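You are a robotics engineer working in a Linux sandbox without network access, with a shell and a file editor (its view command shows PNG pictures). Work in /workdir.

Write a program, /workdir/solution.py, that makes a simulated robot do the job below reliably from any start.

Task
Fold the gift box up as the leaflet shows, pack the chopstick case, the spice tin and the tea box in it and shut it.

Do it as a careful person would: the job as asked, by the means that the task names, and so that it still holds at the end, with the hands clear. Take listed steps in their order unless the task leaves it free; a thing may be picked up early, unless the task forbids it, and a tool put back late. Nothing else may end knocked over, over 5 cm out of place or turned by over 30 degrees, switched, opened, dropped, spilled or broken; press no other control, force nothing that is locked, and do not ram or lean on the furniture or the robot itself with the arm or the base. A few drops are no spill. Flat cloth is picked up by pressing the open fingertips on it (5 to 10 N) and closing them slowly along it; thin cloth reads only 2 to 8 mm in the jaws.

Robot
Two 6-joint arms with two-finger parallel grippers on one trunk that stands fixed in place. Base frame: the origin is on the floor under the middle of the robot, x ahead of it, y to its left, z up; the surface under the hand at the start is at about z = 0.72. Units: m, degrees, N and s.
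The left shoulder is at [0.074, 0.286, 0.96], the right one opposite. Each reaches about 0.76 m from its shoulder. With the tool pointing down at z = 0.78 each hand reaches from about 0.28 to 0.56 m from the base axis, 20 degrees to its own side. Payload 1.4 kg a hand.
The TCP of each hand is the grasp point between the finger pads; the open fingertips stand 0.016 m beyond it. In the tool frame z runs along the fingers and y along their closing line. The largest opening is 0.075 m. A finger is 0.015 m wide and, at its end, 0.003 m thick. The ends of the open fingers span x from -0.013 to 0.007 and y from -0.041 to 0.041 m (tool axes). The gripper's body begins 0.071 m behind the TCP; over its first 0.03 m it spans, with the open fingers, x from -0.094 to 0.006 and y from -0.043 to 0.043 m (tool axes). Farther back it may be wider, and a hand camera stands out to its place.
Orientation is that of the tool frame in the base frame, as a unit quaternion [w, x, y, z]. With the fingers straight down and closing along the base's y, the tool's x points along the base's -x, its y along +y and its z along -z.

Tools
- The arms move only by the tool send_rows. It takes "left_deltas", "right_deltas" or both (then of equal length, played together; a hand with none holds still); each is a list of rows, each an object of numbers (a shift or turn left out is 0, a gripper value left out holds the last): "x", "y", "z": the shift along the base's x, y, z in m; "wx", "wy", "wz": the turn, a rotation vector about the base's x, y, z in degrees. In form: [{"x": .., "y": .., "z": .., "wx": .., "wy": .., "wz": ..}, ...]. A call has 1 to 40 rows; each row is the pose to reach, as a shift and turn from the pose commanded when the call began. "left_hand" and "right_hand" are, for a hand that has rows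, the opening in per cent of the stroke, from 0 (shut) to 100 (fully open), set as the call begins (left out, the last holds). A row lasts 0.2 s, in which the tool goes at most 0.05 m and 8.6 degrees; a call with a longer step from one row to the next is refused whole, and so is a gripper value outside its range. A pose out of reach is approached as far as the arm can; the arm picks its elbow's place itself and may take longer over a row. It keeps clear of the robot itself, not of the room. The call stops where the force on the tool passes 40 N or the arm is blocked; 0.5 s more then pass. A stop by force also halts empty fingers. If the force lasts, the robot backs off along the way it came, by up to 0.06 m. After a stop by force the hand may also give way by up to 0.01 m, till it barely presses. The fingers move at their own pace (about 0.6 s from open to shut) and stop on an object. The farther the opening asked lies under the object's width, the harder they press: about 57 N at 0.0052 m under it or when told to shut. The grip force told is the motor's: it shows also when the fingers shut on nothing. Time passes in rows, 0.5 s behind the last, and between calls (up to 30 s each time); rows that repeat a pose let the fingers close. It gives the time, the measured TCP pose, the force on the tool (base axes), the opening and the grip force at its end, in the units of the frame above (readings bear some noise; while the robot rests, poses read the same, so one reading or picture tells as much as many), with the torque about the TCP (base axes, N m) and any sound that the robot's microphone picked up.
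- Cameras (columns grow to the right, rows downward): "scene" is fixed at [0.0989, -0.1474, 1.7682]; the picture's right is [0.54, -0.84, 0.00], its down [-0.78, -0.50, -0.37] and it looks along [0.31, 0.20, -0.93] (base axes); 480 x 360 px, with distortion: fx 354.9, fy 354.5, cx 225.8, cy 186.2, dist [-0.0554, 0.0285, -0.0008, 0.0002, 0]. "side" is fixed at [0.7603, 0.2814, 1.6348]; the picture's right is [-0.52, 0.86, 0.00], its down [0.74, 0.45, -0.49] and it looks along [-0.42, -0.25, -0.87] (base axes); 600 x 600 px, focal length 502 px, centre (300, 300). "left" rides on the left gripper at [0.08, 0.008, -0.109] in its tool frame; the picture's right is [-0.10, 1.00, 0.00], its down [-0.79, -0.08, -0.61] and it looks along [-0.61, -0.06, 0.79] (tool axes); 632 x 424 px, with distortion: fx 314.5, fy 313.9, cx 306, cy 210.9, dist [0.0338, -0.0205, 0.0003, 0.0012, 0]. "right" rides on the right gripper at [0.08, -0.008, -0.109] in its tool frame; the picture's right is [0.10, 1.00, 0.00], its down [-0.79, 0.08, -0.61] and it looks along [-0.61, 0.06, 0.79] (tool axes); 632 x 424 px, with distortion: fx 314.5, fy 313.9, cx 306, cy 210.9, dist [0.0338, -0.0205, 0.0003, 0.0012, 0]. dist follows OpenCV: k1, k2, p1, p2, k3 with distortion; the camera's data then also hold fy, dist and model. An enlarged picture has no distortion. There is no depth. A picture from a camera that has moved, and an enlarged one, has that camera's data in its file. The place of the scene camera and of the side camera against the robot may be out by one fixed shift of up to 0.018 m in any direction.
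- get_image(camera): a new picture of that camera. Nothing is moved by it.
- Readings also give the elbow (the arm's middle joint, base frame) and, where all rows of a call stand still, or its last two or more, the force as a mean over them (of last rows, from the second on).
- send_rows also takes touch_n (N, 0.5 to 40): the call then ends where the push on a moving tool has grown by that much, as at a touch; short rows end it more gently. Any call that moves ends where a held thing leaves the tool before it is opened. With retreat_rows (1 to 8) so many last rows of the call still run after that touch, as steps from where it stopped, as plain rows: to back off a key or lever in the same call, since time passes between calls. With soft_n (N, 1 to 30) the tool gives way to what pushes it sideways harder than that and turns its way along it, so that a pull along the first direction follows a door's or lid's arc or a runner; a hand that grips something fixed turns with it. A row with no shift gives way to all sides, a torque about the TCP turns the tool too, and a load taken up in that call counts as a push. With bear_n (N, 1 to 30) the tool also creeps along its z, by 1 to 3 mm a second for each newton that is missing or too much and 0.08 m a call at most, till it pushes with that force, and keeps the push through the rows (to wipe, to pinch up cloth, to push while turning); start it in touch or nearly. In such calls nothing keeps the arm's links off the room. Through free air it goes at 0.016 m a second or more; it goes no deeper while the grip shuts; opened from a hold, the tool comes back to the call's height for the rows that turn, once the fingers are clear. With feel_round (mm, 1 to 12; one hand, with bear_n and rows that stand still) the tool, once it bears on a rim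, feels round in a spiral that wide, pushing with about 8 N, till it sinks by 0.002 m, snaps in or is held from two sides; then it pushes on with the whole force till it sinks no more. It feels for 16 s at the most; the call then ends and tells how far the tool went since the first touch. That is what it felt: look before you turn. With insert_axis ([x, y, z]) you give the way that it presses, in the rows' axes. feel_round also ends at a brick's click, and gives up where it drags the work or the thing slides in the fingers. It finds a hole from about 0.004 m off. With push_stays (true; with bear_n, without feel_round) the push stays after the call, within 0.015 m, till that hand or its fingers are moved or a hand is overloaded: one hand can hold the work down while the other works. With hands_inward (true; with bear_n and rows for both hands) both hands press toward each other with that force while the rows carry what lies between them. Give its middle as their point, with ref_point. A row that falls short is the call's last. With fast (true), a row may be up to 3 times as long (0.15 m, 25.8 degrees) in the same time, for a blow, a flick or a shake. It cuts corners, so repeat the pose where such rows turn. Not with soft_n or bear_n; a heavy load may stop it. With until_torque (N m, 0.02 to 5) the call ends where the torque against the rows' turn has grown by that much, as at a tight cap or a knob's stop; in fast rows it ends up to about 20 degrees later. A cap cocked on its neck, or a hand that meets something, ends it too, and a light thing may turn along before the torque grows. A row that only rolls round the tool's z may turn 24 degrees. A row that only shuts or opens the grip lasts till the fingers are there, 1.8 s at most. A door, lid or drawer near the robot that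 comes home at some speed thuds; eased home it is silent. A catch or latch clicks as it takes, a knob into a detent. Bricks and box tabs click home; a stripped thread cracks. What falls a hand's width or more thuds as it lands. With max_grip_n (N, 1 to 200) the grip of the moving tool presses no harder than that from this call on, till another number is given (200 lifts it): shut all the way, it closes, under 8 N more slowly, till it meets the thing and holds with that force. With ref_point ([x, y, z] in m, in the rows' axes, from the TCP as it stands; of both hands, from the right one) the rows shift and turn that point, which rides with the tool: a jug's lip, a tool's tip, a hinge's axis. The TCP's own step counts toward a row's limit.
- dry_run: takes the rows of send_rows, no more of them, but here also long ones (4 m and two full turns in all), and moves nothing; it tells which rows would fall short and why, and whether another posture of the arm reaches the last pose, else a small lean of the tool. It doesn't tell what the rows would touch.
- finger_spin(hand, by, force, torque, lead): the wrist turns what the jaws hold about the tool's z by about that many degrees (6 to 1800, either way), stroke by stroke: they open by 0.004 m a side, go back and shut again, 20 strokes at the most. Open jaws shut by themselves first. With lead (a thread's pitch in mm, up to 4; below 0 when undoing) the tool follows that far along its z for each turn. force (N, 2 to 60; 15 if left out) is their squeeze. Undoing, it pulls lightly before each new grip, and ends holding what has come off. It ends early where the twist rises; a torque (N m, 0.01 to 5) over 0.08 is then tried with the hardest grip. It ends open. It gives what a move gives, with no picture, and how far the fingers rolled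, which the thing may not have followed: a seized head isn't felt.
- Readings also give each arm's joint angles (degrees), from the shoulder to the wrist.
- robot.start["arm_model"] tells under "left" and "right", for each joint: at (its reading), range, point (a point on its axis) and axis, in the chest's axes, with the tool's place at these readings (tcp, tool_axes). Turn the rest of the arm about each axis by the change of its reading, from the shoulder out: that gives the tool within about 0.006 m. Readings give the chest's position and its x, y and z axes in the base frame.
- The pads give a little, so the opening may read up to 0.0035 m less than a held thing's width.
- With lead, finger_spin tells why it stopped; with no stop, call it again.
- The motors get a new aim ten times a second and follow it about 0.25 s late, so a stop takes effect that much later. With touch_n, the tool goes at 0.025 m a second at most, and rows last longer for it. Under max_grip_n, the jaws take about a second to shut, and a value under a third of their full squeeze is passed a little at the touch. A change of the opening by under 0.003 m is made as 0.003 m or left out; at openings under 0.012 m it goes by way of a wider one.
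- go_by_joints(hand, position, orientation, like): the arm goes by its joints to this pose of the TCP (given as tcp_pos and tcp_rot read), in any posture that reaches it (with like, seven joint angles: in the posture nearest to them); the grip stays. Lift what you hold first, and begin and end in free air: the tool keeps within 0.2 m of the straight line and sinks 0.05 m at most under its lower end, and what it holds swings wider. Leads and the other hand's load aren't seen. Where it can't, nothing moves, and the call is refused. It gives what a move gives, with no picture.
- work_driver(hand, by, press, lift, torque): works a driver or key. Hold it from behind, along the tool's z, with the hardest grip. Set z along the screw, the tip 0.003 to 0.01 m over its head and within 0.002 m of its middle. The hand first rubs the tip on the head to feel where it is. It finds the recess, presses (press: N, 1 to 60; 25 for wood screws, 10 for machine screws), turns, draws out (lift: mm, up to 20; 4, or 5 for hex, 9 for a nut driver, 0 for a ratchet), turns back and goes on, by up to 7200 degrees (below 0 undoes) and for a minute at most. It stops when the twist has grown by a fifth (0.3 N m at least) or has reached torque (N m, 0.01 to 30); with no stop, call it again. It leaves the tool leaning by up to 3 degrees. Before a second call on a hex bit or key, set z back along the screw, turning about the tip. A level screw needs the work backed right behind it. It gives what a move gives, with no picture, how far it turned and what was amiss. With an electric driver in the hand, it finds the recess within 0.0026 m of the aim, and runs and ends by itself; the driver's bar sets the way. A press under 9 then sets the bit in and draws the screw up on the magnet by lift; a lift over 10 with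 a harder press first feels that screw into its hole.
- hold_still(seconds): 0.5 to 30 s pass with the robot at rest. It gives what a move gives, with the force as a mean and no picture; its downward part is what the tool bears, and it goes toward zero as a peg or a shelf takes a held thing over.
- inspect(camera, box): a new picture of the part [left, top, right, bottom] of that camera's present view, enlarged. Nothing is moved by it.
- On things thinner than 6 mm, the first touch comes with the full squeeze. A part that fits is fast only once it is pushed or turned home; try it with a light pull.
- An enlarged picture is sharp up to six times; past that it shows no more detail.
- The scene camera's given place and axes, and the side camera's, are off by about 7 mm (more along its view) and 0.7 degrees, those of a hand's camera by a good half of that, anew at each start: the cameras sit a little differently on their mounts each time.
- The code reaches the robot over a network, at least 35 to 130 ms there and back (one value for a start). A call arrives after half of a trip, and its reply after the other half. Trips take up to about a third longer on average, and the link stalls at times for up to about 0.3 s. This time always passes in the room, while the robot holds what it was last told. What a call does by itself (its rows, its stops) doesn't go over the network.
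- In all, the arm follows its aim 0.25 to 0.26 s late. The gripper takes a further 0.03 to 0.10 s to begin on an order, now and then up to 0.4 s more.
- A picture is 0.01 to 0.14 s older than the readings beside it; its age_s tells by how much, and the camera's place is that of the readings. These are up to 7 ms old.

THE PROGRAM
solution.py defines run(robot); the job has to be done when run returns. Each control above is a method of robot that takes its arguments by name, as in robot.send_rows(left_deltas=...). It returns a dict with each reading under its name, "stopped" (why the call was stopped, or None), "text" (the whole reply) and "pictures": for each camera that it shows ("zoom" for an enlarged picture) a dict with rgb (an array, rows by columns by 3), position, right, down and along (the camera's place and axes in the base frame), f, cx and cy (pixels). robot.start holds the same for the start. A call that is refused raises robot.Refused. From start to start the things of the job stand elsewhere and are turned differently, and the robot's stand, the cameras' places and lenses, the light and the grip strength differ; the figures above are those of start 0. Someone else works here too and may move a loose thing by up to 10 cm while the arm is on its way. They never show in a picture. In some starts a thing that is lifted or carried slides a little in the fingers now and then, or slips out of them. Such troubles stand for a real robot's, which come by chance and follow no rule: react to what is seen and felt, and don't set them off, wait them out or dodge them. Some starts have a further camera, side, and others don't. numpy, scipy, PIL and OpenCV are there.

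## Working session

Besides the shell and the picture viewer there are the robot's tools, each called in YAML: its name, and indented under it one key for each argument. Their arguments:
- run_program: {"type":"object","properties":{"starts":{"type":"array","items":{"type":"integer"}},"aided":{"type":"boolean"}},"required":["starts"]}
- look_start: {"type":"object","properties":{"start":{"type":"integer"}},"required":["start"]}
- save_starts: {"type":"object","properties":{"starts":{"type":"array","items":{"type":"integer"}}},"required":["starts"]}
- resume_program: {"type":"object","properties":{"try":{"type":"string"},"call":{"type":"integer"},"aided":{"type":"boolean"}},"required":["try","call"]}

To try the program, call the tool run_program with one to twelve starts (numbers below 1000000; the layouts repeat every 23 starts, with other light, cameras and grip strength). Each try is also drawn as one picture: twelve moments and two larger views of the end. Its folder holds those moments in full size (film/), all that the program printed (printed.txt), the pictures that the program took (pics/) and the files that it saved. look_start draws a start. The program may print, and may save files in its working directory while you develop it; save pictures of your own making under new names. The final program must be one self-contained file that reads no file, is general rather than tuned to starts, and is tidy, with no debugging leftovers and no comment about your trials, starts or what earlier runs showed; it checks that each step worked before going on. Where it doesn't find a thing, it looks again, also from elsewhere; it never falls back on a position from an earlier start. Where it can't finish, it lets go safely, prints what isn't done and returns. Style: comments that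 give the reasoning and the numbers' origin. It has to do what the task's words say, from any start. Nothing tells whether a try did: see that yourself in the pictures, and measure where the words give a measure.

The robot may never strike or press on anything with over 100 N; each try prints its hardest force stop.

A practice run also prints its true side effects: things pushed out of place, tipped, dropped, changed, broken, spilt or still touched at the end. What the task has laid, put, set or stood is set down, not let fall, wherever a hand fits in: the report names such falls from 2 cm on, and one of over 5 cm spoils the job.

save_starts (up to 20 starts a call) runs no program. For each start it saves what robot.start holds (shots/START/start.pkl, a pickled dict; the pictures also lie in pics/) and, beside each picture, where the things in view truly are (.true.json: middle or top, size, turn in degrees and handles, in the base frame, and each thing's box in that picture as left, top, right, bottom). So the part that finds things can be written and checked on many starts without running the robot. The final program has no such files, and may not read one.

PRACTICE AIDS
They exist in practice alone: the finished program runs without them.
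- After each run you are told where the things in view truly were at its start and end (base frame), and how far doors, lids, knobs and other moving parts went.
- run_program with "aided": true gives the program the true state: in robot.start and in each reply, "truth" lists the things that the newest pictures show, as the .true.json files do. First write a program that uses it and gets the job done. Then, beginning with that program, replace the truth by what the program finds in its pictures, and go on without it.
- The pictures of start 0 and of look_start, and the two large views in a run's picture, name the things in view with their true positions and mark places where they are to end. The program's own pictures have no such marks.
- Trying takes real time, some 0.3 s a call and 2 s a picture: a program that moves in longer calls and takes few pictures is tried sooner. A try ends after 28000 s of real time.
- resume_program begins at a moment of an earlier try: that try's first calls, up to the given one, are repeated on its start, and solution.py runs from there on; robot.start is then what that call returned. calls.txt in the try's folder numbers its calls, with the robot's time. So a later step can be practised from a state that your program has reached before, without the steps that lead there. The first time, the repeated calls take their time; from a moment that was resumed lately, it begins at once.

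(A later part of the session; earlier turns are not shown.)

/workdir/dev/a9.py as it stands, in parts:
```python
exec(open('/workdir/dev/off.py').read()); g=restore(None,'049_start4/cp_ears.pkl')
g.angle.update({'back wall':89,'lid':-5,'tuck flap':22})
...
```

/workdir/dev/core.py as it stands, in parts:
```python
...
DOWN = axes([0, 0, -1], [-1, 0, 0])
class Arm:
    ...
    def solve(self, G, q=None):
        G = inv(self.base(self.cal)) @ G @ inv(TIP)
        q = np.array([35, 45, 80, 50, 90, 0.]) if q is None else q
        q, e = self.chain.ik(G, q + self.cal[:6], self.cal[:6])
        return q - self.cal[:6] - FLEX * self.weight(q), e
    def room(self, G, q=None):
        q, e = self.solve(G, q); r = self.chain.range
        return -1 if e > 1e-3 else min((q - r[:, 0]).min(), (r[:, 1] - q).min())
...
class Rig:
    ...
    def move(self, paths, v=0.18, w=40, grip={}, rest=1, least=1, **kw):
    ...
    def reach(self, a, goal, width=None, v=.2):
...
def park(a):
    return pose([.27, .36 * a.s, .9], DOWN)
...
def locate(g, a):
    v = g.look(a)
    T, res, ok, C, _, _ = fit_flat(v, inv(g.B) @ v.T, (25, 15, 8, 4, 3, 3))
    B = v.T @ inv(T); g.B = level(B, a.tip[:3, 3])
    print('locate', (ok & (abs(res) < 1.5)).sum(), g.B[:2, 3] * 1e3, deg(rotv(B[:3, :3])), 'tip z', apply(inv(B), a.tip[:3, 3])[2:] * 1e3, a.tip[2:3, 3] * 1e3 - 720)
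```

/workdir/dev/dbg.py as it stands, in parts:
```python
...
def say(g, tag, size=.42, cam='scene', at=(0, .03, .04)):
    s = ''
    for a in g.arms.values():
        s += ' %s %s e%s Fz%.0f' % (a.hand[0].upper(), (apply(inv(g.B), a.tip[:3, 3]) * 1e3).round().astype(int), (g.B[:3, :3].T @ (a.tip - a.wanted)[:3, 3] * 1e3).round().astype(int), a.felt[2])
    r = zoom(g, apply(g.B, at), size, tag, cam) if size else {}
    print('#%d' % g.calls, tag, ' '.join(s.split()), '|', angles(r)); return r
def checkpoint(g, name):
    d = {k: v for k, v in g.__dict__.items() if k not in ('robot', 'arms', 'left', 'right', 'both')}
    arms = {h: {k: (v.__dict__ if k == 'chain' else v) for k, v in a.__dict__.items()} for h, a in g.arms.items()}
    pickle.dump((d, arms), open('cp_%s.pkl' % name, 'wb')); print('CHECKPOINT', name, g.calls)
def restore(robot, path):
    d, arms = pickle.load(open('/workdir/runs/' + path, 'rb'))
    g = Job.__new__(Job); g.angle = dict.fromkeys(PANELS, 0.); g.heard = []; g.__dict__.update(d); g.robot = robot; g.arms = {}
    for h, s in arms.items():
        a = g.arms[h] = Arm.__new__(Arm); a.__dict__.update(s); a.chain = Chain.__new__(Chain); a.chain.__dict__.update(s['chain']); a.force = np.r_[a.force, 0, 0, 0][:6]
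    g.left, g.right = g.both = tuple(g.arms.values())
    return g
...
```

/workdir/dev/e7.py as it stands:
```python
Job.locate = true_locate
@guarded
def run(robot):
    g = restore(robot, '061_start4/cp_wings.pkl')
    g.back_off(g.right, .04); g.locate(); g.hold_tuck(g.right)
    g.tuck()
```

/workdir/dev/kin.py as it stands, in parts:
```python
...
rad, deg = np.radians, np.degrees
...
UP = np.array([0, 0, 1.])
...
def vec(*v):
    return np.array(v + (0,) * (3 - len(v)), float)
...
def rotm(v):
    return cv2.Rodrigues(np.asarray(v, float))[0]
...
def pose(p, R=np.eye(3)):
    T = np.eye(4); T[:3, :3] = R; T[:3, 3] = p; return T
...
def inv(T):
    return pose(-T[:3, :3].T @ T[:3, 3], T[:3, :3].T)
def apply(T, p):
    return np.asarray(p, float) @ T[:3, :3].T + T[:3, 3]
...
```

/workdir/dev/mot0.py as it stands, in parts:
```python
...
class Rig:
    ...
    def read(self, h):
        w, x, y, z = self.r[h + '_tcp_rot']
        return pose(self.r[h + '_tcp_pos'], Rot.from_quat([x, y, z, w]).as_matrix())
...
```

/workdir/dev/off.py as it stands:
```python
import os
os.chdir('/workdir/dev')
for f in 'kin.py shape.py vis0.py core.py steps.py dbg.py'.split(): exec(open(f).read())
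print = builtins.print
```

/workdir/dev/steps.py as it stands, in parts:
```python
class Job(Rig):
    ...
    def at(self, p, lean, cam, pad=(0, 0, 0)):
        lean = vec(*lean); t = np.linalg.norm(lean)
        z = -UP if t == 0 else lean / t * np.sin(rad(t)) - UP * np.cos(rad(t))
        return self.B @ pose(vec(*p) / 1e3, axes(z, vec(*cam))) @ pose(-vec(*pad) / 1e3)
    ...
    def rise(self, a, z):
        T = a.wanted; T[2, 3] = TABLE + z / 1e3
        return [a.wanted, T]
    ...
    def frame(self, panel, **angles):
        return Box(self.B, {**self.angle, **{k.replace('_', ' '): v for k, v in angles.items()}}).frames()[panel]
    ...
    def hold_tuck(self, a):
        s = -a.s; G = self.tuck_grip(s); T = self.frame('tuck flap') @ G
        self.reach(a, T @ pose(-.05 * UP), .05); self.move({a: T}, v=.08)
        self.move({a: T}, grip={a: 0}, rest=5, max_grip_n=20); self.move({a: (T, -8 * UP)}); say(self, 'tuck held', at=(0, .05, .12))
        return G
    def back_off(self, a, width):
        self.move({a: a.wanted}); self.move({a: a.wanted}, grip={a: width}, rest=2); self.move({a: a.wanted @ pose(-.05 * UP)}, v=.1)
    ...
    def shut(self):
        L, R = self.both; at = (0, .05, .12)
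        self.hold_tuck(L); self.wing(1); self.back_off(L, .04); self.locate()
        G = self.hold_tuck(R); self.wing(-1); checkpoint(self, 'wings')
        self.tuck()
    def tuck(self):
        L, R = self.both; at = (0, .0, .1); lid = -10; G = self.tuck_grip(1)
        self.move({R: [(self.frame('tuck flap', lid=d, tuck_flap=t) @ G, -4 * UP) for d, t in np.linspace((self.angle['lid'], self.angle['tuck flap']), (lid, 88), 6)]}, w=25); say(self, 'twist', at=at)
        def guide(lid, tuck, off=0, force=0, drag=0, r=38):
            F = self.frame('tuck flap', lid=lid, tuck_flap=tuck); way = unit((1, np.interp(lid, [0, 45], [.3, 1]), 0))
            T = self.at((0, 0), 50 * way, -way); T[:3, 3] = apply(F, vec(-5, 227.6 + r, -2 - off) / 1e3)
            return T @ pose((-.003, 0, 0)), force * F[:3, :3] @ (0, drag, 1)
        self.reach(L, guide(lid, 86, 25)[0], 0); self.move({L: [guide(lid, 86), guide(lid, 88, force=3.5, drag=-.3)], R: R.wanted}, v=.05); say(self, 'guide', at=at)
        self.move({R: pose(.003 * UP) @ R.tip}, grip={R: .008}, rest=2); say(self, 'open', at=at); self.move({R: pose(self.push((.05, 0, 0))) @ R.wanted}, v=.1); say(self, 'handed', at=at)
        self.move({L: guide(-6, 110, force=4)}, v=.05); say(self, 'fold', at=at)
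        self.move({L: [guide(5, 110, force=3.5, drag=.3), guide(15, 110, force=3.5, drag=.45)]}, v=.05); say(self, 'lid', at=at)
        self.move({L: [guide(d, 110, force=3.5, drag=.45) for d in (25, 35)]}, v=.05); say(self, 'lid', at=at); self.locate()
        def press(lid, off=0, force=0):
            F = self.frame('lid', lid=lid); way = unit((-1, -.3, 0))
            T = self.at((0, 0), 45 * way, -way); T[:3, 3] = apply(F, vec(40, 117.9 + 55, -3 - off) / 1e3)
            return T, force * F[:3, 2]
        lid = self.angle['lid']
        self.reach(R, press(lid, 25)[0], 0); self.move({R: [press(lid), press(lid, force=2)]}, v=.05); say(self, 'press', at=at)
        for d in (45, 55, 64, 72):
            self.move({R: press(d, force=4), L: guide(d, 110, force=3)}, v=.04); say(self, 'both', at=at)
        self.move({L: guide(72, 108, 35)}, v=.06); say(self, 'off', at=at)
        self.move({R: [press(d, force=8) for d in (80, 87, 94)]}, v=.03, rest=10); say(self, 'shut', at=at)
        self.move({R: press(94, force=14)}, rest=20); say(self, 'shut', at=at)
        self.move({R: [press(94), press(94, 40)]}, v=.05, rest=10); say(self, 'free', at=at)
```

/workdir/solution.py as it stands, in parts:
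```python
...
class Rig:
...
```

View /workdir/dev/t.png

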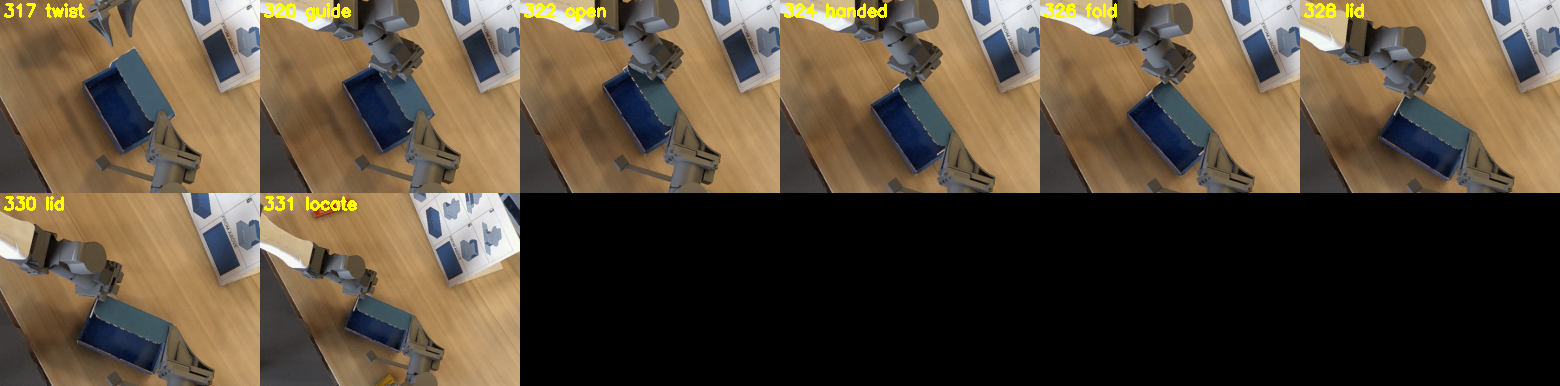

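View /workdir/dev/leaf2.png

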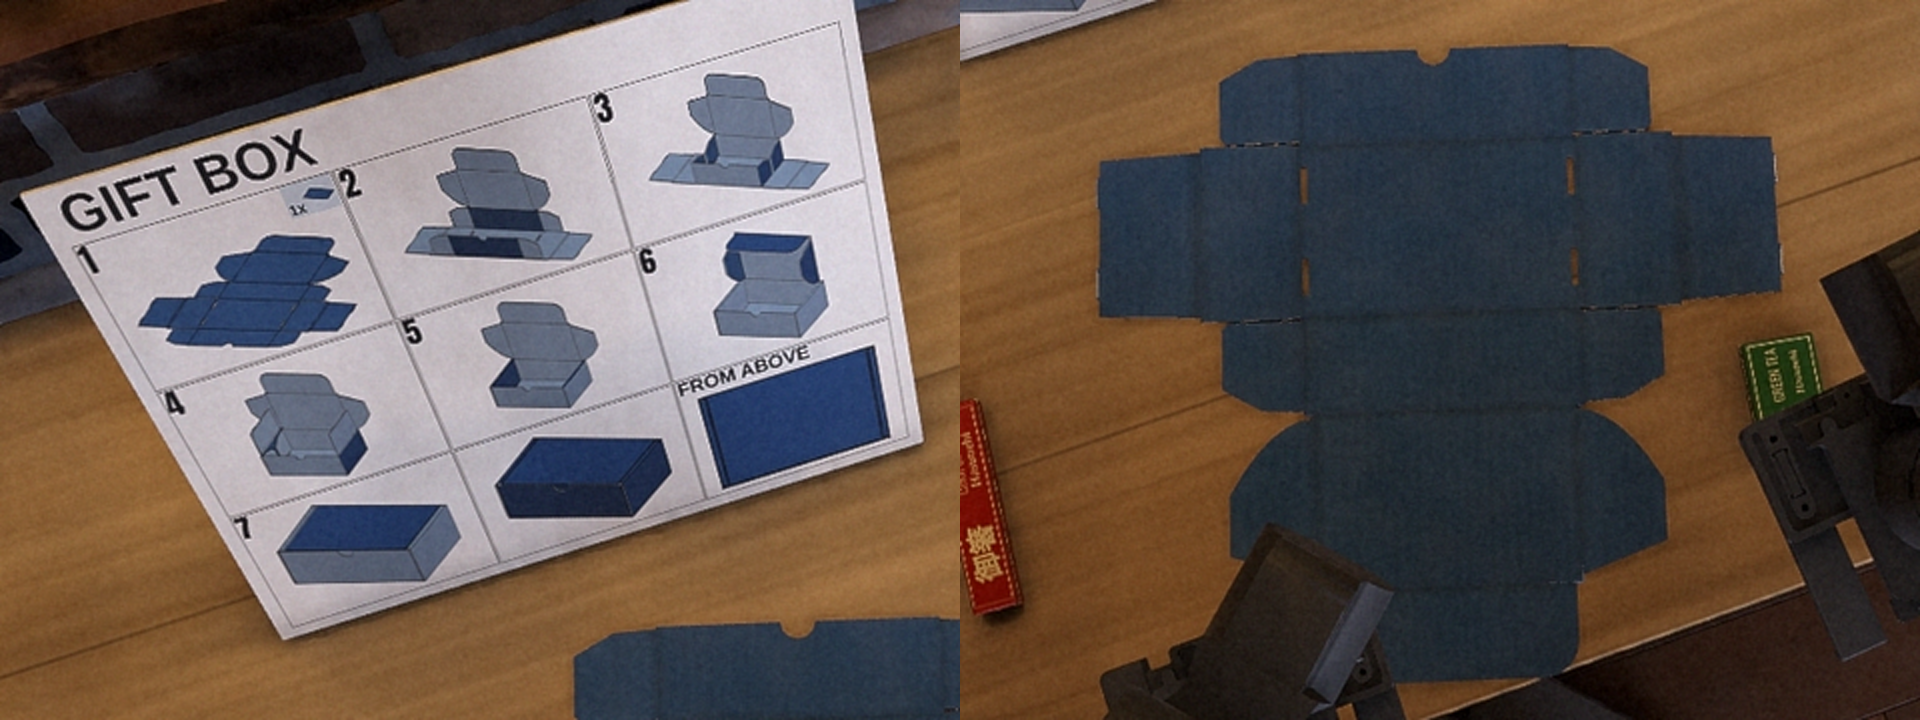

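```bash
cd /workdir
python3 - <<'E'
import re
s=open('/workdir/dev/steps.py').read()
i=s.index('    def tuck(self):')
s=s[:i]+'''    def ridge(self, a, panel, r, lid, tuck, pitch, pad):
        s = -a.s; T = self.at((0, 0), (-25 * s, 0), (s, 0)); R = rotm(rad(pitch) * self.B[:3, 0]) @ T[:3, :3]
        p = apply(self.frame(panel, lid=lid, tuck_flap=tuck), vec(0, 227.6 + r) / 1e3)
        return pose(p, R) @ pose(-vec(pad[0], -s * pad[1], pad[2]) / 1e3)
    def tuck_path(self, a):
        l0, t0 = self.angle['lid'], self.angle['tuck flap']
        edge = lambda lid, tuck, f: (self.ridge(a, 'tuck flap', 55, lid, tuck, 52, (-5, -28 - 6.5, -17)), -f * UP)
        face = lambda lid, tuck, pitch, w, f: (self.ridge(a, 'tuck flap', 37, lid, tuck, pitch, (2, -w / 2 - 1, 0)), -f * UP)
        top = lambda lid, pitch, w, f: (self.ridge(a, 'lid', -35, lid, 0, pitch, (2, w / 2, 0)), -f * UP)
        return dict(
            touch=[edge(l0, t0, 0), edge(l0 + 1, t0 + 5, 2)],
            edge=[edge(l0 + 3, 40, 4), edge(l0 + 5, 52, 5), edge(l0 + 6, 62, 4.5)],
            face=[face(l0 + 7, 75, 42, 56, 4.5), face(l0 + 8, 90, 28, 56, 4.5)],
            fold=[face(l0 + 10, 102, 14, 56, 4.5), face(8, 113, 0, 56, 4.5)],
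            lean=[face(18, 114, 0, 56, 4.5)],
            pinch1=[face(22, 114, 0, 48, 4)],
            pinch2=[face(27, 114, 0, 40, 3.5)],
            carry=[face(d, 114, d - 33, 40, 2.5) for d in (35, 45, 54)],
            enter=[face(d, 114, d - 33, 40, 2.2) for d in (60, 67)],
            roll=[top(70, 20, 40, 3), top(74, 0, 40, 3)],
            press=[top(80, 0, 48, 5), top(86, 0, 48, 5), top(92, 0, 48, 8)])
    def tuck(self, a):
        P = self.tuck_path(a); at = (0, .0, .1)
        self.reach(a, pose(.02 * UP) @ P['touch'][0][0], .056)
        for name, path in P.items():
            w = dict(pinch1=.048, pinch2=.04, press=.048).get(name)
            self.move({a: path}, v=.04, w=20, grip={a: w} if w else {}, max_grip_n=200); say(self, name, at=at, cam='side', size=.34)
        self.move({a: path[-1]}, rest=30); say(self, 'held', at=at)
        self.move({a: self.rise(a, 120)}, v=.05); say(self, 'free', at=at)
        self.move({a: a.wanted}, rest=38); say(self, 'later', at=at)
'''
open('/workdir/dev/steps.py','w').write(s)
open('/workdir/dev/e7.py','w').write('''Job.locate = true_locate
@guarded
def run(robot):
    g = restore(robot, '061_start4/cp_wings.pkl')
    g.back_off(g.right, .04); g.reach(g.left, park(g.left)); g.reach(g.right, park(g.right)); g.locate(); checkpoint(g, 'open')
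    g.tuck(g.right)
''')
exec(open('/workdir/dev/off.py').read())
g=restore(None,'061_start4/cp_wings.pkl'); g.angle['lid']=-8; g.angle['tuck flap']=23
for a in g.both:
    q=None
    for n,p in g.tuck_path(a).items():
        for T,F in p:
            q,e=a.solve(T,q); print(a.hand,n,q,round(a.room(T,q),1),apply(inv(g.B),T[:3,3])*1e3, g.B[:3,:3].T@T[:3,2], g.B[:3,:3].T@T[:3,1])
E
```

```text
left touch [ 41.6  23.4 100.4   5.8 100.6 -65.1] 52.9 [  2.7  91.3 241.1] [ 0.4  0.7 -0.6] [-0.   0.6  0.8]
left touch [ 42.3  22.4 102.1   5.1 101.1 -64.8] 53.2 [  2.7  83.9 239.6] [ 0.4  0.7 -0.6] [-0.   0.6  0.8]
left edge [ 43.8  20.6 106.1   3.1 102.3 -63.9] 54.1 [  2.7  68.2 233.7] [ 0.4  0.7 -0.6] [-0.   0.6  0.8]
left edge [ 45.1  19.4 109.8   0.6 103.5 -63.1] 54.9 [  2.7  54.4 225.1] [ 0.4  0.7 -0.6] [-0.   0.6  0.8]
left edge [ 46.   19.2 112.3  -1.5 104.1 -62.6] 55.4 [  2.7  46.3 216.6] [ 0.4  0.7 -0.6] [-0.   0.6  0.8]
left face [ 44.1  21.1 105.1  11.7  98.3 -58.4] 59.6 [  1.8  42.3 203.1] [ 0.4  0.6 -0.7] [0.  0.7 0.7]
left face [ 40.7  27.5  91.3  29.8  89.1 -54.8] 58.1 [  1.8  43.  187.3] [ 0.4  0.4 -0.8] [0.  0.9 0.5]
left fold [ 37.4  37.1  74.3  48.1  80.  -53.2] 39.8 [  1.8  42.9 171.7] [ 0.4  0.2 -0.9] [0.  1.  0.2]
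left fold [ 34.8  49.7  54.2  67.   71.5 -52.9] 21.0 [  1.8  36.5 153.5] [ 0.4  0.  -0.9] [-0.  1.  0.]
left lean [ 35.7  46.2  62.8  61.6  71.7 -51.9] 26.4 [  1.8  22.1 143.3] [ 0.4  0.  -0.9] [-0.  1.  0.]
left pinch1 [ 36.4  44.2  67.3  58.8  71.9 -51.2] 29.2 [  1.8  12.7 138.7] [ 0.4  0.  -0.9] [-0.  1.  0.]
left pinch2 [ 37.1  42.3  72.1  55.7  72.1 -50.5] 32.3 [  1.8   2.4 132.5] [ 0.4  0.  -0.9] [-0.  1.  0.]
left carry [ 38.3  39.6  79.4  49.3  73.5 -49.6] 38.7 [  1.8  -6.5 122.3] [ 0.4  0.  -0.9] [0. 1. 0.]
left carry [ 41.7  32.4  96.1  31.6  80.6 -48.6] 56.3 [  1.8 -15.9 110.6] [ 0.4  0.2 -0.9] [0.  1.  0.2]
left carry [ 44.9  28.9 108.1  16.4  87.5 -48.6] 66.9 [  1.8 -22.6  98.8] [ 0.4  0.3 -0.8] [-0.   0.9  0.4]
left enter [ 47.1  28.2 114.9   6.2  92.3 -49.1] 60.1 [  1.8 -25.9  90.4] [ 0.4  0.4 -0.8] [-0.   0.9  0.5]
left enter [ 49.7  29.  121.6  -6.2  97.9 -50.3] 53.4 [  1.8 -28.7  80.3] [ 0.4  0.5 -0.8] [0.  0.8 0.6]
left roll [ 45.8  30.  110.6  13.6  87.4 -47.6] 64.4 [  1.8 -33.6  82.5] [ 0.4  0.3 -0.9] [0.  0.9 0.3]
left roll [ 40.1  39.   89.5  40.6  72.8 -47.4] 47.4 [  1.8 -36.2  84.4] [ 0.4  0.  -0.9] [-0.  1.  0.]
left press [ 40.6  38.9  91.7  38.4  73.  -46.8] 49.7 [  1.8 -42.   76.8] [ 0.4  0.  -0.9] [-0.  1.  0.]
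left press [ 40.7  39.6  92.5  36.8  73.  -46.8] 51.2 [  1.8 -42.9  69. ] [ 0.4  0.  -0.9] [-0.  1.  0.]
left press [ 40.7  40.4  93.1  35.4  73.  -46.7] 52.6 [  1.8 -43.1  61.2] [ 0.4  0.  -0.9] [-0.  1.  0.]
right touch [ 42.3  16.1 109.6  -4.1 100.2 -68.7] 49.3 [ -2.7  91.3 241.1] [-0.4  0.7 -0.6] [ 0.  -0.6 -0.8]
right touch [ 43.1  15.1 111.3  -4.6 100.8 -68.3] 49.7 [ -2.7  83.9 239.6] [-0.4  0.7 -0.6] [ 0.  -0.6 -0.8]
right edge [ 44.7  13.4 114.9  -6.3 102.1 -67.3] 50.7 [ -2.7  68.2 233.7] [-0.4  0.7 -0.6] [ 0.  -0.6 -0.8]
right edge [ 46.3  12.3 118.4  -8.6 103.4 -66.4] 51.6 [ -2.7  54.4 225.1] [-0.4  0.7 -0.6] [ 0.  -0.6 -0.8]
right edge [ 47.2  12.1 120.8 -10.6 104.1 -65.8] 52.2 [ -2.7  46.3 216.6] [-0.4  0.7 -0.6] [ 0.  -0.6 -0.8]
right face [ 45.1  13.9 114.    2.1  98.  -61.6] 56.4 [ -1.8  42.3 203.1] [-0.4  0.6 -0.7] [-0.  -0.7 -0.7]
right face [ 41.2  20.  101.4  19.2  88.3 -58.1] 59.9 [ -1.8  43.  187.3] [-0.4  0.4 -0.8] [-0.  -0.9 -0.5]
right fold [ 37.6  28.9  86.6  35.8  78.8 -56.7] 52.1 [ -1.8  42.9 171.7] [-0.4  0.2 -0.9] [-0.  -1.  -0.2]
right fold [ 34.7  39.6  71.2  51.9  70.1 -56.6] 36.0 [ -1.8  36.5 153.5] [-0.4 -0.  -0.9] [ 0. -1.  0.]
right lean [ 35.8  37.1  77.8  47.5  70.4 -55.5] 40.5 [ -1.8  22.1 143.3] [-0.4 -0.  -0.9] [ 0. -1.  0.]
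right pinch1 [ 36.5  35.5  81.5  45.2  70.6 -54.8] 42.8 [ -1.8  12.7 138.7] [-0.4 -0.  -0.9] [ 0. -1.  0.]
right pinch2 [ 37.3  33.9  85.4  42.5  70.8 -53.9] 45.5 [ -1.8   2.4 132.5] [-0.4 -0.  -0.9] [ 0. -1.  0.]
right carry [ 38.6  31.6  91.8  36.5  72.3 -53. ] 51.5 [ -1.8  -6.5 122.3] [-0.4  0.  -0.9] [-0. -1. -0.]
right carry [ 42.3  25.2 106.6  20.1  79.7 -51.8] 66.2 [ -1.8 -15.9 110.6] [-0.4  0.2 -0.9] [-0.  -1.  -0.2]
right carry [ 46.   22.1 117.7   5.5  86.9 -51.5] 57.3 [ -1.8 -22.6  98.8] [-0.4  0.3 -0.8] [ 0.  -0.9 -0.4]
right enter [ 48.5  21.6 124.2  -4.5  92.  -51.9] 50.8 [ -1.8 -25.9  90.4] [-0.4  0.4 -0.8] [ 0.  -0.9 -0.5]
right enter [ 51.3  22.8 130.6 -16.7  98.  -52.9] 44.4 [ -1.8 -28.7  80.3] [-0.4  0.5 -0.8] [-0.  -0.8 -0.6]
right roll [ 46.9  23.3 120.2   2.5  86.8 -50.3] 54.8 [ -1.8 -33.6  82.5] [-0.4  0.3 -0.9] [-0.  -0.9 -0.3]
right roll [ 40.6  31.7 101.1  27.9  71.7 -50.5] 60.0 [ -1.8 -36.2  84.4] [-0.4 -0.  -0.9] [ 0. -1.  0.]
right press [ 41.2  31.7 103.2  25.7  71.8 -50. ] 62.3 [ -1.8 -42.   76.8] [-0.4 -0.  -0.9] [ 0. -1.  0.]
right press [ 41.3  32.4 104.   24.1  71.9 -49.9] 63.9 [ -1.8 -42.9  69. ] [-0.4 -0.  -0.9] [ 0. -1.  0.]
right press [ 41.3  33.3 104.6  22.6  71.9 -49.8] 65.4 [ -1.8 -43.1  61.2] [-0.4 -0.  -0.9] [ 0. -1.  0.]
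```

```bash
cd /workdir && dev/b
```

```text
(no output)
```

resume_program:
  try: "061_start4"
  call: 306
  aided: true

```text
start 4: the program ran to its end; ended at 544 s after 35 calls; force stops 0; side effects: gift box lid is still touched; gift box flap is still touched; picture: runs/065_start4/film.png
truly, at the start (base frame, m): gift box middle [0.332, 0.069, 0.721], turned -90.0 degrees; chopstick case middle [0.431, 0.337, 0.728], turned 170.0 degrees; gift box inside top [0.336, 0.069, 0.722], turned -90.0 degrees; spice tin middle [0.288, -0.252, 0.729], turned 9.0 degrees; tea box middle [0.471, -0.228, 0.729], turned 17.0 degrees; gift box right inner wall middle [0.332, -0.119, 0.721], turned to 0.0 degrees (shut 90.0, open 0.0); gift box right wall top middle [0.332, -0.087, 0.721], turned to 0.0 degrees (shut 90.0, open 0.0); gift box right outer wall middle [0.332, -0.053, 0.721], turned to -0.0 degrees (shut 90.0, open 0.0); gift box left outer wall middle [0.333, 0.191, 0.721], turned to -0.0 degrees (shut 90.0, open 0.0); gift box left back ear middle [0.418, 0.182, 0.721], turned to 0.0 degrees (shut 90.0, open 0.0); gift box back wall middle [0.419, 0.068, 0.721], turned to -0.0 degrees (shut 90.0, open 0.0); gift box right front ear middle [0.247, -0.044, 0.721], turned to -0.0 degrees (shut 90.0, open 0.0); gift box left wall top middle [0.333, 0.224, 0.721], turned to 0.0 degrees (shut 90.0, open 0.0); gift box right back ear middle [0.417, -0.045, 0.721], turned to 0.0 degrees (shut 90.0, open 0.0); gift box left front ear middle [0.247, 0.182, 0.721], turned to -0.0 degrees (shut 90.0, open 0.0); gift box front wall middle [0.246, 0.069, 0.721], turned to 0.0 degrees (shut 90.0, open 0.0)
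truly, at the end (base frame, m): gift box middle [0.313, -0.001, 0.759], turned -90.0 degrees; chopstick case middle [0.431, 0.337, 0.728], turned 170.0 degrees; gift box inside top [0.317, -0.001, 0.759], turned -90.0 degrees; spice tin middle [0.288, -0.252, 0.729], turned 9.0 degrees; tea box middle [0.407, -0.271, 0.729], turned 72.0 degrees; gift box lid middle [0.389, -0.004, 0.856], turned to 15.1 degrees (shut 90.0, open 0.0); gift box tuck flap middle [0.367, -0.005, 0.899], turned to 118.0 degrees (shut 90.0, open 0.0); gift box right lid wing middle [0.366, -0.086, 0.856], turned to 90.0 degrees (shut 90.0, open 0.0); gift box back wall middle [0.376, -0.001, 0.772], turned to 89.3 degrees (shut 90.0, open 0.0); gift box left lid wing middle [0.366, 0.078, 0.861], turned to 91.6 degrees (shut 90.0, open 0.0); gift box right wall top middle [0.332, -0.092, 0.816], turned to 87.8 degrees (shut 90.0, open 0.0); gift box left wall top middle [0.331, 0.086, 0.821], turned to 88.2 degrees (shut 90.0, open 0.0); gift box front wall middle [0.269, -0.003, 0.806], turned to 90.3 degrees (shut 90.0, open 0.0); gift box right inner wall middle [0.323, -0.088, 0.787], turned to 91.5 degrees (shut 90.0, open 0.0); gift box right outer wall middle [0.323, -0.093, 0.786], turned to 89.6 degrees (shut 90.0, open 0.0); gift box left inner wall middle [0.322, 0.084, 0.792], turned to 91.9 degrees (shut 90.0, open 0.0)
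truly, parts that move: gift box right inner wall turns from 90 (shut) to 0 (open) degrees: 0 at the start, 0 to 91.5 on the way, 91.5 at the end; gift box right wall top turns from 90 (shut) to 0 (open) degrees: 0 at the start, 0 to 87.8 on the way, 87.8 at the end; gift box right outer wall turns from 90 (shut) to 0 (open) degrees: -0 at the start, -0 to 89.6 on the way, 89.6 at the end; gift box left outer wall turns from 90 (shut) to 0 (open) degrees: -0 at the start, -0 to 89.6 on the way, 89.6 at the end; gift box left back ear turns from 90 (shut) to 0 (open) degrees: 0 at the start, 0 to 89.5 on the way, 89.5 at the end; gift box back wall turns from 90 (shut) to 0 (open) degrees: -0 at the start, -0 to 91.2 on the way, 89.3 at the end; gift box right front ear turns from 90 (shut) to 0 (open) degrees: -0 at the start, -0 to 89.5 on the way, 89.5 at the end; gift box left wall top turns from 90 (shut) to 0 (open) degrees: 0 at the start, 0 to 88.3 on the way, 88.2 at the end
```

```bash
cd /workdir && dev/l | sed -E 's/ L \[[^R]*R / R /' && python3 dev/sheet.py 065 5 380
```

```text
065_start4
#312 locate llw=92 rlw=90 | box 412 -5 -90
CHECKPOINT open 312
#315 touch R [-2 85 237] e[1 -1 -2] Fz1 | bw=90 llw=92 lid=-8 rlw=90 tf=37 | box 412 -5 -90 tilt 2
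#317 edge R [-1 46 210] e[2 -4 -8] Fz2 | bw=90 fw=89 llw=92 lid=-1 rlw=90 tf=66 | box 412 -5 -90
#319 face R [0 34 174] e[2 -11 -14] Fz1 | bw=90 fw=89 llw=92 lid=9 rlw=90 tf=102 | box 412 -5 -90
#321 fold R [4 26 139] e[5 -11 -15] Fz-0 | bw=91 fw=89 llw=92 lid=9 rlw=90 tf=117 | box 417 -7 -87
#323 lean R [5 18 132] e[7 -3 -11] Fz1 | bw=91 fw=89 llw=92 lid=4 rlw=90 tf=113 | box 409 -8 -87
   ! 324 ['stopped in row 3 (right hand): the held thing left the tool; the commanded pose is now the measured one']
#325 pinch1 R [6 14 129] e[8 2 -10] Fz-1 | bw=91 fw=90 llw=92 lid=-3 rlw=90 tf=126 | box 386 -9 -89 tilt 2
   ! 326 ['stopped in row 3 (right hand): the held thing left the tool; the commanded pose is now the measured one']
#327 pinch2 R [6 -2 121] e[8 -4 -12] Fz-0 | bw=91 fw=90 llw=92 lid=-2 rlw=90 tf=140 | box 366 -11 -89 tilt 2
#329 carry R [3 -24 96] e[5 -2 -2] Fz1 | bw=91 fw=90 llw=92 lid=16 rlw=90 tf=139 | box 362 -8 -90
#331 enter R [-2 -27 84] e[0 2 4] Fz7 | bw=91 fw=90 llw=92 lid=32 rlw=90 tf=139 | box 367 -5 -89
#333 roll R [-3 -12 98] e[-2 24 14] Fz7 | bw=91 fw=90 llw=92 lid=4 rlw=90 tf=138 | box 367 -4 -88
#335 press R [18 -53 34] e[20 -10 -27] Fz0 | bw=89 fw=90 llw=92 lid=41 rlw=90 tf=150 | box 247 -21 -91 tilt 76
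#337 held R [19 -56 33] e[21 -13 -28] Fz1 | bw=89 fw=90 llw=92 lid=41 rlw=90 tf=150 | box 247 -21 -91 tilt 76
#339 free R [2 -42 118] e[3 1 -2] Fz-3 | bw=89 fw=90 llw=92 lid=15 rlw=90 tf=118 | box 318 -6 -91 tilt 17
#341 later R [-1 -46 119] e[0 -2 -1] Fz-3 | bw=89 fw=90 llw=92 lid=15 rlw=90 tf=118 | box 313 -1 -90 tilt 18
```

View /workdir/dev/t.png

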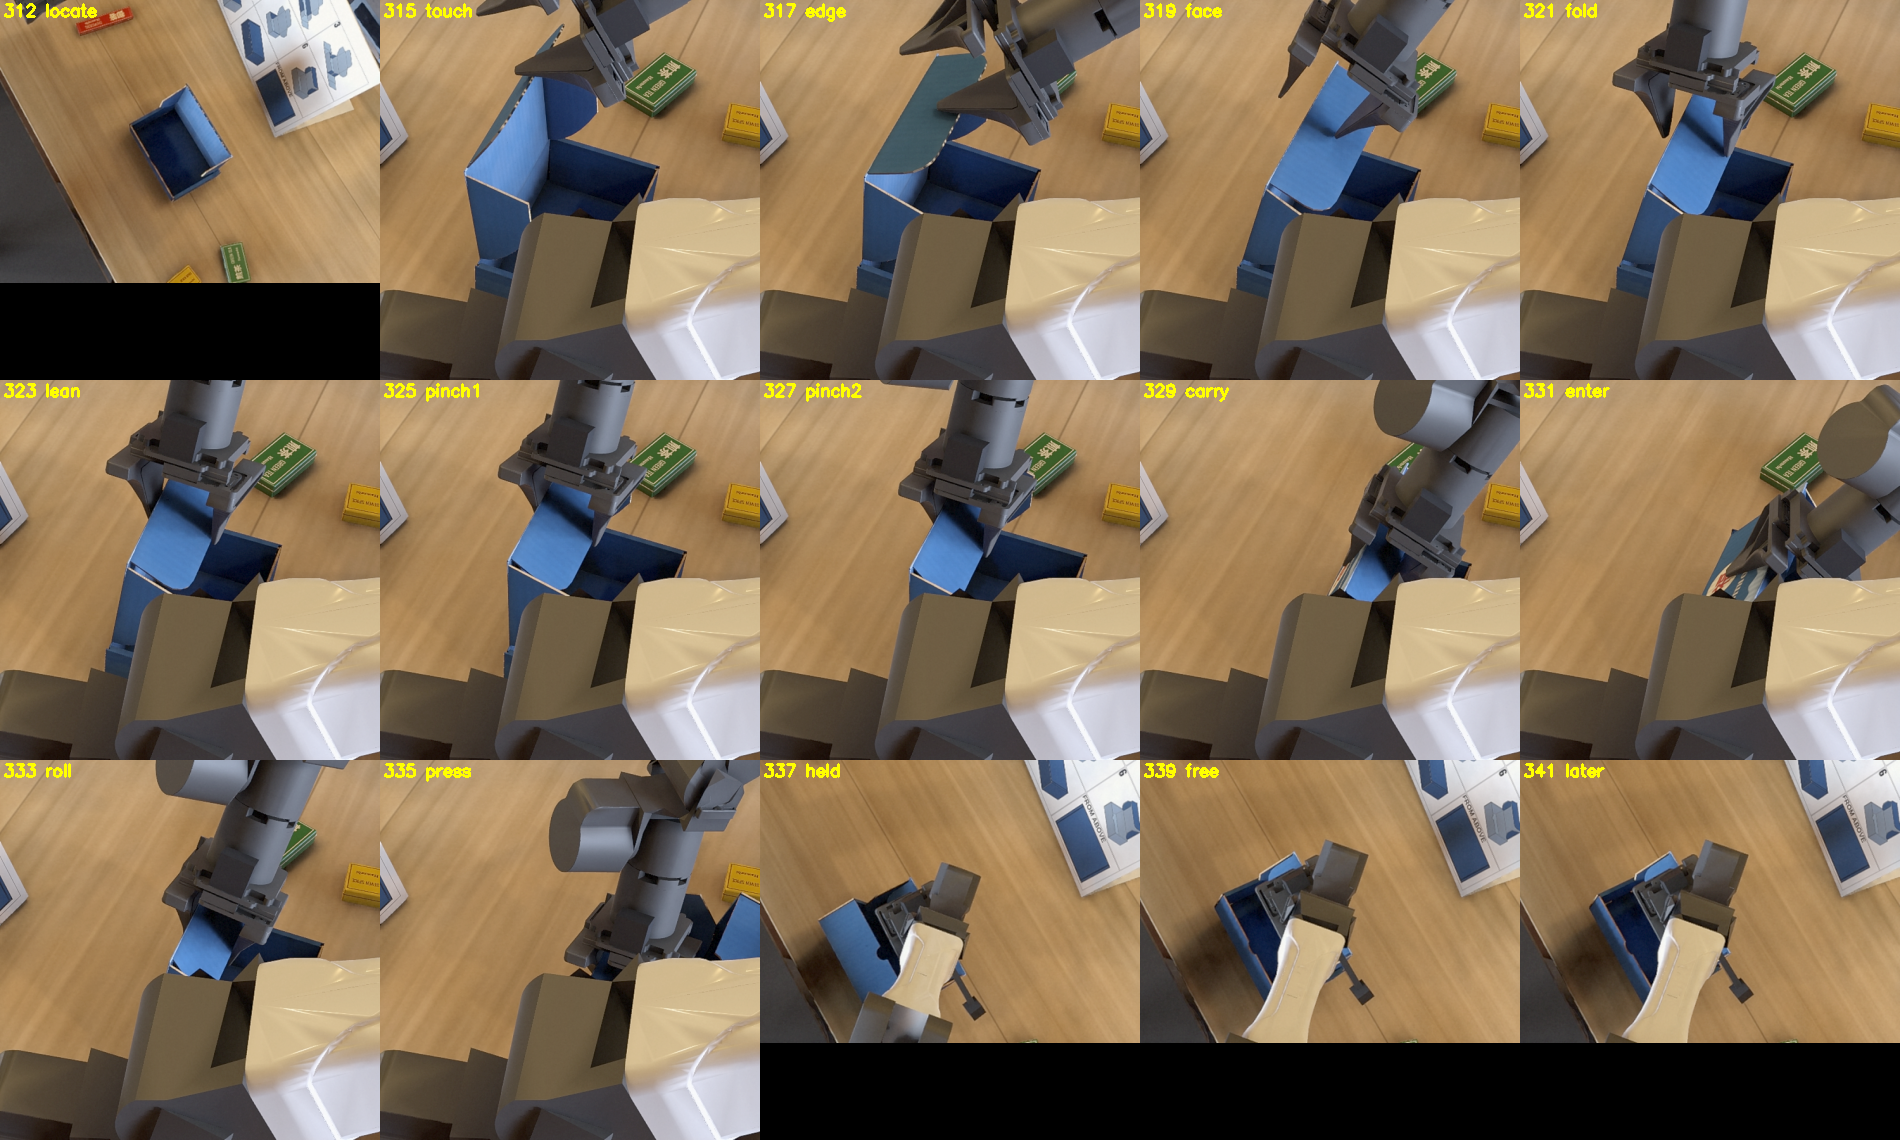

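```bash
cd /workdir && python3 - <<'E'
s=open('/workdir/dev/steps.py').read()
i=s.index('        return dict(\n            touch');j=s.index('    def tuck(self, a)')
s=s[:i]+'''        return dict(
            edge=[edge(l0, t0, 0), edge(l0 + 2, t0 + 5, 1), edge(l0 + 4, 40, 2), edge(l0 + 6, 52, 2.5), edge(l0 + 7, 62, 2.5)],
            face=[face(l0 + 8, 75, 42, 56, 2), face(l0 + 10, 90, 28, 56, 1.5)],
            fold=[face(l0 + 13, 102, 14, 56, 1.5), face(10, 112, 0, 56, 1.5)],
            lean=[face(20, 112, 0, 56, 1.5)],
            pinch1=[face(25, 112, 0, 48, 1.5)],
            pinch2=[face(30, 114, 0, 40, 1.5)],
            carry=[face(d, 114, d - 33, 40, 1) for d in (35, 45, 54)],
            enter=[face(d, 114, d - 33, 40, 1) for d in (60, 67)],
            roll=[top(70, 20, 40, 2), top(74, 0, 40, 2)],
            press=[top(80, 0, 48, 3), top(86, 0, 48, 4), top(92, 0, 48, 6)])
'''+s[j:]
s=s.replace("self.ridge(a, 'tuck flap', 37,","self.ridge(a, 'tuck flap', 35,")
open('/workdir/dev/steps.py','w').write(s)
open('/workdir/dev/e7.py','w').write('''Job.locate = true_locate
@guarded
def run(robot):
    g = restore(robot, '065_start4/cp_open.pkl')
    g.move({g.left: pose([.22, .5, .85], DOWN)})
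    g.tuck(g.right)
''')
E
dev/b
```

```text
(no output)
```

resume_program:
  try: "065_start4"
  call: 312
  aided: true

```text
start 4: the program ran to its end; ended at 500 s after 1 calls; force stops 0; side effects: none; picture: runs/066_start4/film.png
truly, at the start (base frame, m): gift box middle [0.332, 0.069, 0.721], turned -90.0 degrees; chopstick case middle [0.431, 0.337, 0.728], turned 170.0 degrees; gift box inside top [0.336, 0.069, 0.722], turned -90.0 degrees; spice tin middle [0.288, -0.252, 0.729], turned 9.0 degrees; tea box middle [0.471, -0.228, 0.729], turned 17.0 degrees; gift box right inner wall middle [0.332, -0.119, 0.721], turned to 0.0 degrees (shut 90.0, open 0.0); gift box right wall top middle [0.332, -0.087, 0.721], turned to 0.0 degrees (shut 90.0, open 0.0); gift box right outer wall middle [0.332, -0.053, 0.721], turned to -0.0 degrees (shut 90.0, open 0.0); gift box left outer wall middle [0.333, 0.191, 0.721], turned to -0.0 degrees (shut 90.0, open 0.0); gift box left back ear middle [0.418, 0.182, 0.721], turned to 0.0 degrees (shut 90.0, open 0.0); gift box back wall middle [0.419, 0.068, 0.721], turned to -0.0 degrees (shut 90.0, open 0.0); gift box right front ear middle [0.247, -0.044, 0.721], turned to -0.0 degrees (shut 90.0, open 0.0); gift box left wall top middle [0.333, 0.224, 0.721], turned to 0.0 degrees (shut 90.0, open 0.0); gift box right back ear middle [0.417, -0.045, 0.721], turned to 0.0 degrees (shut 90.0, open 0.0); gift box left front ear middle [0.247, 0.182, 0.721], turned to -0.0 degrees (shut 90.0, open 0.0); gift box front wall middle [0.246, 0.069, 0.721], turned to 0.0 degrees (shut 90.0, open 0.0)
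truly, at the end (base frame, m): gift box middle [0.412, -0.005, 0.721], turned -90.0 degrees; chopstick case middle [0.431, 0.337, 0.728], turned 170.0 degrees; gift box inside top [0.416, -0.005, 0.722], turned -90.0 degrees; spice tin middle [0.288, -0.252, 0.729], turned 9.0 degrees; tea box middle [0.407, -0.271, 0.729], turned 72.0 degrees; gift box right wall top middle [0.413, -0.094, 0.783], turned to 87.8 degrees (shut 90.0, open 0.0); gift box right front ear middle [0.381, -0.094, 0.751], turned to 89.5 degrees (shut 90.0, open 0.0); gift box right lid wing middle [0.452, -0.087, 0.842], turned to 90.1 degrees (shut 90.0, open 0.0); gift box right outer wall middle [0.413, -0.096, 0.752], turned to 89.6 degrees (shut 90.0, open 0.0); gift box right inner wall middle [0.413, -0.091, 0.753], turned to 91.5 degrees (shut 90.0, open 0.0); gift box front wall middle [0.356, -0.005, 0.752], turned to 89.4 degrees (shut 90.0, open 0.0); gift box tuck flap middle [0.474, -0.005, 0.919], turned to 23.0 degrees (shut 90.0, open 0.0); gift box lid middle [0.475, -0.005, 0.837], turned to -7.7 degrees (shut 90.0, open 0.0); gift box back wall middle [0.468, -0.005, 0.752], turned to 90.4 degrees (shut 90.0, open 0.0)
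truly, parts that move: gift box right inner wall turns from 90 (shut) to 0 (open) degrees: 0 at the start, 0 to 91.5 on the way, 91.5 at the end; gift box right wall top turns from 90 (shut) to 0 (open) degrees: 0 at the start, 0 to 87.8 on the way, 87.8 at the end; gift box right outer wall turns from 90 (shut) to 0 (open) degrees: -0 at the start, -0 to 89.6 on the way, 89.6 at the end; gift box left outer wall turns from 90 (shut) to 0 (open) degrees: -0 at the start, -0 to 89.6 on the way, 89.6 at the end; gift box left back ear turns from 90 (shut) to 0 (open) degrees: 0 at the start, 0 to 89.5 on the way, 89.5 at the end; gift box back wall turns from 90 (shut) to 0 (open) degrees: -0 at the start, -0 to 90.4 on the way, 90.4 at the end; gift box right front ear turns from 90 (shut) to 0 (open) degrees: -0 at the start, -0 to 89.5 on the way, 89.5 at the end; gift box left wall top turns from 90 (shut) to 0 (open) degrees: 0 at the start, 0 to 88.3 on the way, 88.3 at the end
```

```bash
cd /workdir && dev/l | sed -E 's/ L \[[^R]*R / R /' && python3 dev/sheet.py 066 5 300
```

```text
066_start4
[('run', 717), ('run', 726), ('tuck', 652)] KeyError('touch')Traceback (most recent call last):
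  File "/workdir/dev/sheet.py", line 10, in <module>
    L=load(sys.argv[1]);cols=int(sys.argv[2]);W=int(sys.argv[3]);F=sys.argv[4:]
  File "/workdir/dev/sheet.py", line 5, in load
    L=[];f=open(sorted(glob.glob(f'/workdir/runs/{run}*'))[-1]+'/log.pkl','rb')
           ~~~~^^^^^^^^^^^^^^^^^^^^^^^^^^^^^^^^^^^^^^^^^^^^^^^^^^^^^^^^^^^^^^^^
FileNotFoundError: [Errno 2] No such file or directory: '/workdir/runs/066_start4/log.pkl'
```

```bash
cd /workdir && sed -i "s/P\['touch'\]/P['edge']/" dev/steps.py && cat > dev/f <<'E'
#!/usr/bin/env python3
# kinematic dry run of the built solution.py (no pictures): catches typos and unreachable poses
import os,builtins; os.chdir('/tmp')
if os.path.exists('out.txt'): os.remove('out.txt')
exec(open('/workdir/solution.py').read())
def play(self, rows, grip, **kw):
    for a in rows:
        a.q = a.goal.copy(); a.sent = rows[a][-1]
        if a in grip: a.width = grip[a]
    self.heard += ['click']*2
    return dict(stopped=None,text='')
Rig.play = play; Job.locate = lambda *a, **k: None
say = zoom = checkpoint = snap = lambda *a, **k: None
run(None)
builtins.print(open('out.txt').read() if os.path.exists('out.txt') else 'ok')
E
chmod +x dev/f; dev/b; dev/f
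```

```text
ok
```

resume_program:
  try: "065_start4"
  call: 312
  aided: true

```text
start 4: the program ran to its end; ended at 544 s after 28 calls; force stops 0; side effects: none; picture: runs/067_start4/film.png
truly, at the start (base frame, m): gift box middle [0.332, 0.069, 0.721], turned -90.0 degrees; chopstick case middle [0.431, 0.337, 0.728], turned 170.0 degrees; gift box inside top [0.336, 0.069, 0.722], turned -90.0 degrees; spice tin middle [0.288, -0.252, 0.729], turned 9.0 degrees; tea box middle [0.471, -0.228, 0.729], turned 17.0 degrees; gift box right inner wall middle [0.332, -0.119, 0.721], turned to 0.0 degrees (shut 90.0, open 0.0); gift box right wall top middle [0.332, -0.087, 0.721], turned to 0.0 degrees (shut 90.0, open 0.0); gift box right outer wall middle [0.332, -0.053, 0.721], turned to -0.0 degrees (shut 90.0, open 0.0); gift box left outer wall middle [0.333, 0.191, 0.721], turned to -0.0 degrees (shut 90.0, open 0.0); gift box left back ear middle [0.418, 0.182, 0.721], turned to 0.0 degrees (shut 90.0, open 0.0); gift box back wall middle [0.419, 0.068, 0.721], turned to -0.0 degrees (shut 90.0, open 0.0); gift box right front ear middle [0.247, -0.044, 0.721], turned to -0.0 degrees (shut 90.0, open 0.0); gift box left wall top middle [0.333, 0.224, 0.721], turned to 0.0 degrees (shut 90.0, open 0.0); gift box right back ear middle [0.417, -0.045, 0.721], turned to 0.0 degrees (shut 90.0, open 0.0); gift box left front ear middle [0.247, 0.182, 0.721], turned to -0.0 degrees (shut 90.0, open 0.0); gift box front wall middle [0.246, 0.069, 0.721], turned to 0.0 degrees (shut 90.0, open 0.0)
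truly, at the end (base frame, m): gift box middle [0.408, -0.011, 0.721], turned -91.0 degrees; chopstick case middle [0.431, 0.337, 0.728], turned 170.0 degrees; gift box inside top [0.412, -0.011, 0.722], turned -91.0 degrees; spice tin middle [0.288, -0.252, 0.729], turned 9.0 degrees; tea box middle [0.407, -0.271, 0.729], turned 72.0 degrees; gift box lid middle [0.409, -0.011, 0.781], turned to 91.5 degrees (shut 90.0, open 0.0); gift box front wall middle [0.352, -0.01, 0.752], turned to 89.4 degrees (shut 90.0, open 0.0); gift box tuck flap middle [0.354, -0.01, 0.751], turned to 88.1 degrees (shut 90.0, open 0.0); gift box left wall top middle [0.41, 0.078, 0.783], turned to 88.3 degrees (shut 90.0, open 0.0); gift box right wall top middle [0.407, -0.1, 0.783], turned to 87.8 degrees (shut 90.0, open 0.0); gift box left lid wing middle [0.41, 0.071, 0.758], turned to 91.7 degrees (shut 90.0, open 0.0); gift box right lid wing middle [0.407, -0.094, 0.758], turned to 90.1 degrees (shut 90.0, open 0.0); gift box left inner wall middle [0.41, 0.075, 0.753], turned to 91.9 degrees (shut 90.0, open 0.0); gift box back wall middle [0.464, -0.012, 0.752], turned to 90.7 degrees (shut 90.0, open 0.0); gift box right inner wall middle [0.407, -0.097, 0.753], turned to 91.5 degrees (shut 90.0, open 0.0); gift box left outer wall middle [0.41, 0.08, 0.752], turned to 89.6 degrees (shut 90.0, open 0.0)
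truly, parts that move: gift box right inner wall turns from 90 (shut) to 0 (open) degrees: 0 at the start, 0 to 91.5 on the way, 91.5 at the end; gift box right wall top turns from 90 (shut) to 0 (open) degrees: 0 at the start, 0 to 87.8 on the way, 87.8 at the end; gift box right outer wall turns from 90 (shut) to 0 (open) degrees: -0 at the start, -0 to 89.6 on the way, 89.6 at the end; gift box left outer wall turns from 90 (shut) to 0 (open) degrees: -0 at the start, -0 to 89.6 on the way, 89.6 at the end; gift box left back ear turns from 90 (shut) to 0 (open) degrees: 0 at the start, 0 to 89.5 on the way, 89.5 at the end; gift box back wall turns from 90 (shut) to 0 (open) degrees: -0 at the start, -0 to 91.2 on the way, 90.7 at the end; gift box right front ear turns from 90 (shut) to 0 (open) degrees: -0 at the start, -0 to 89.5 on the way, 89.5 at the end; gift box left wall top turns from 90 (shut) to 0 (open) degrees: 0 at the start, 0 to 88.3 on the way, 88.3 at the end
```

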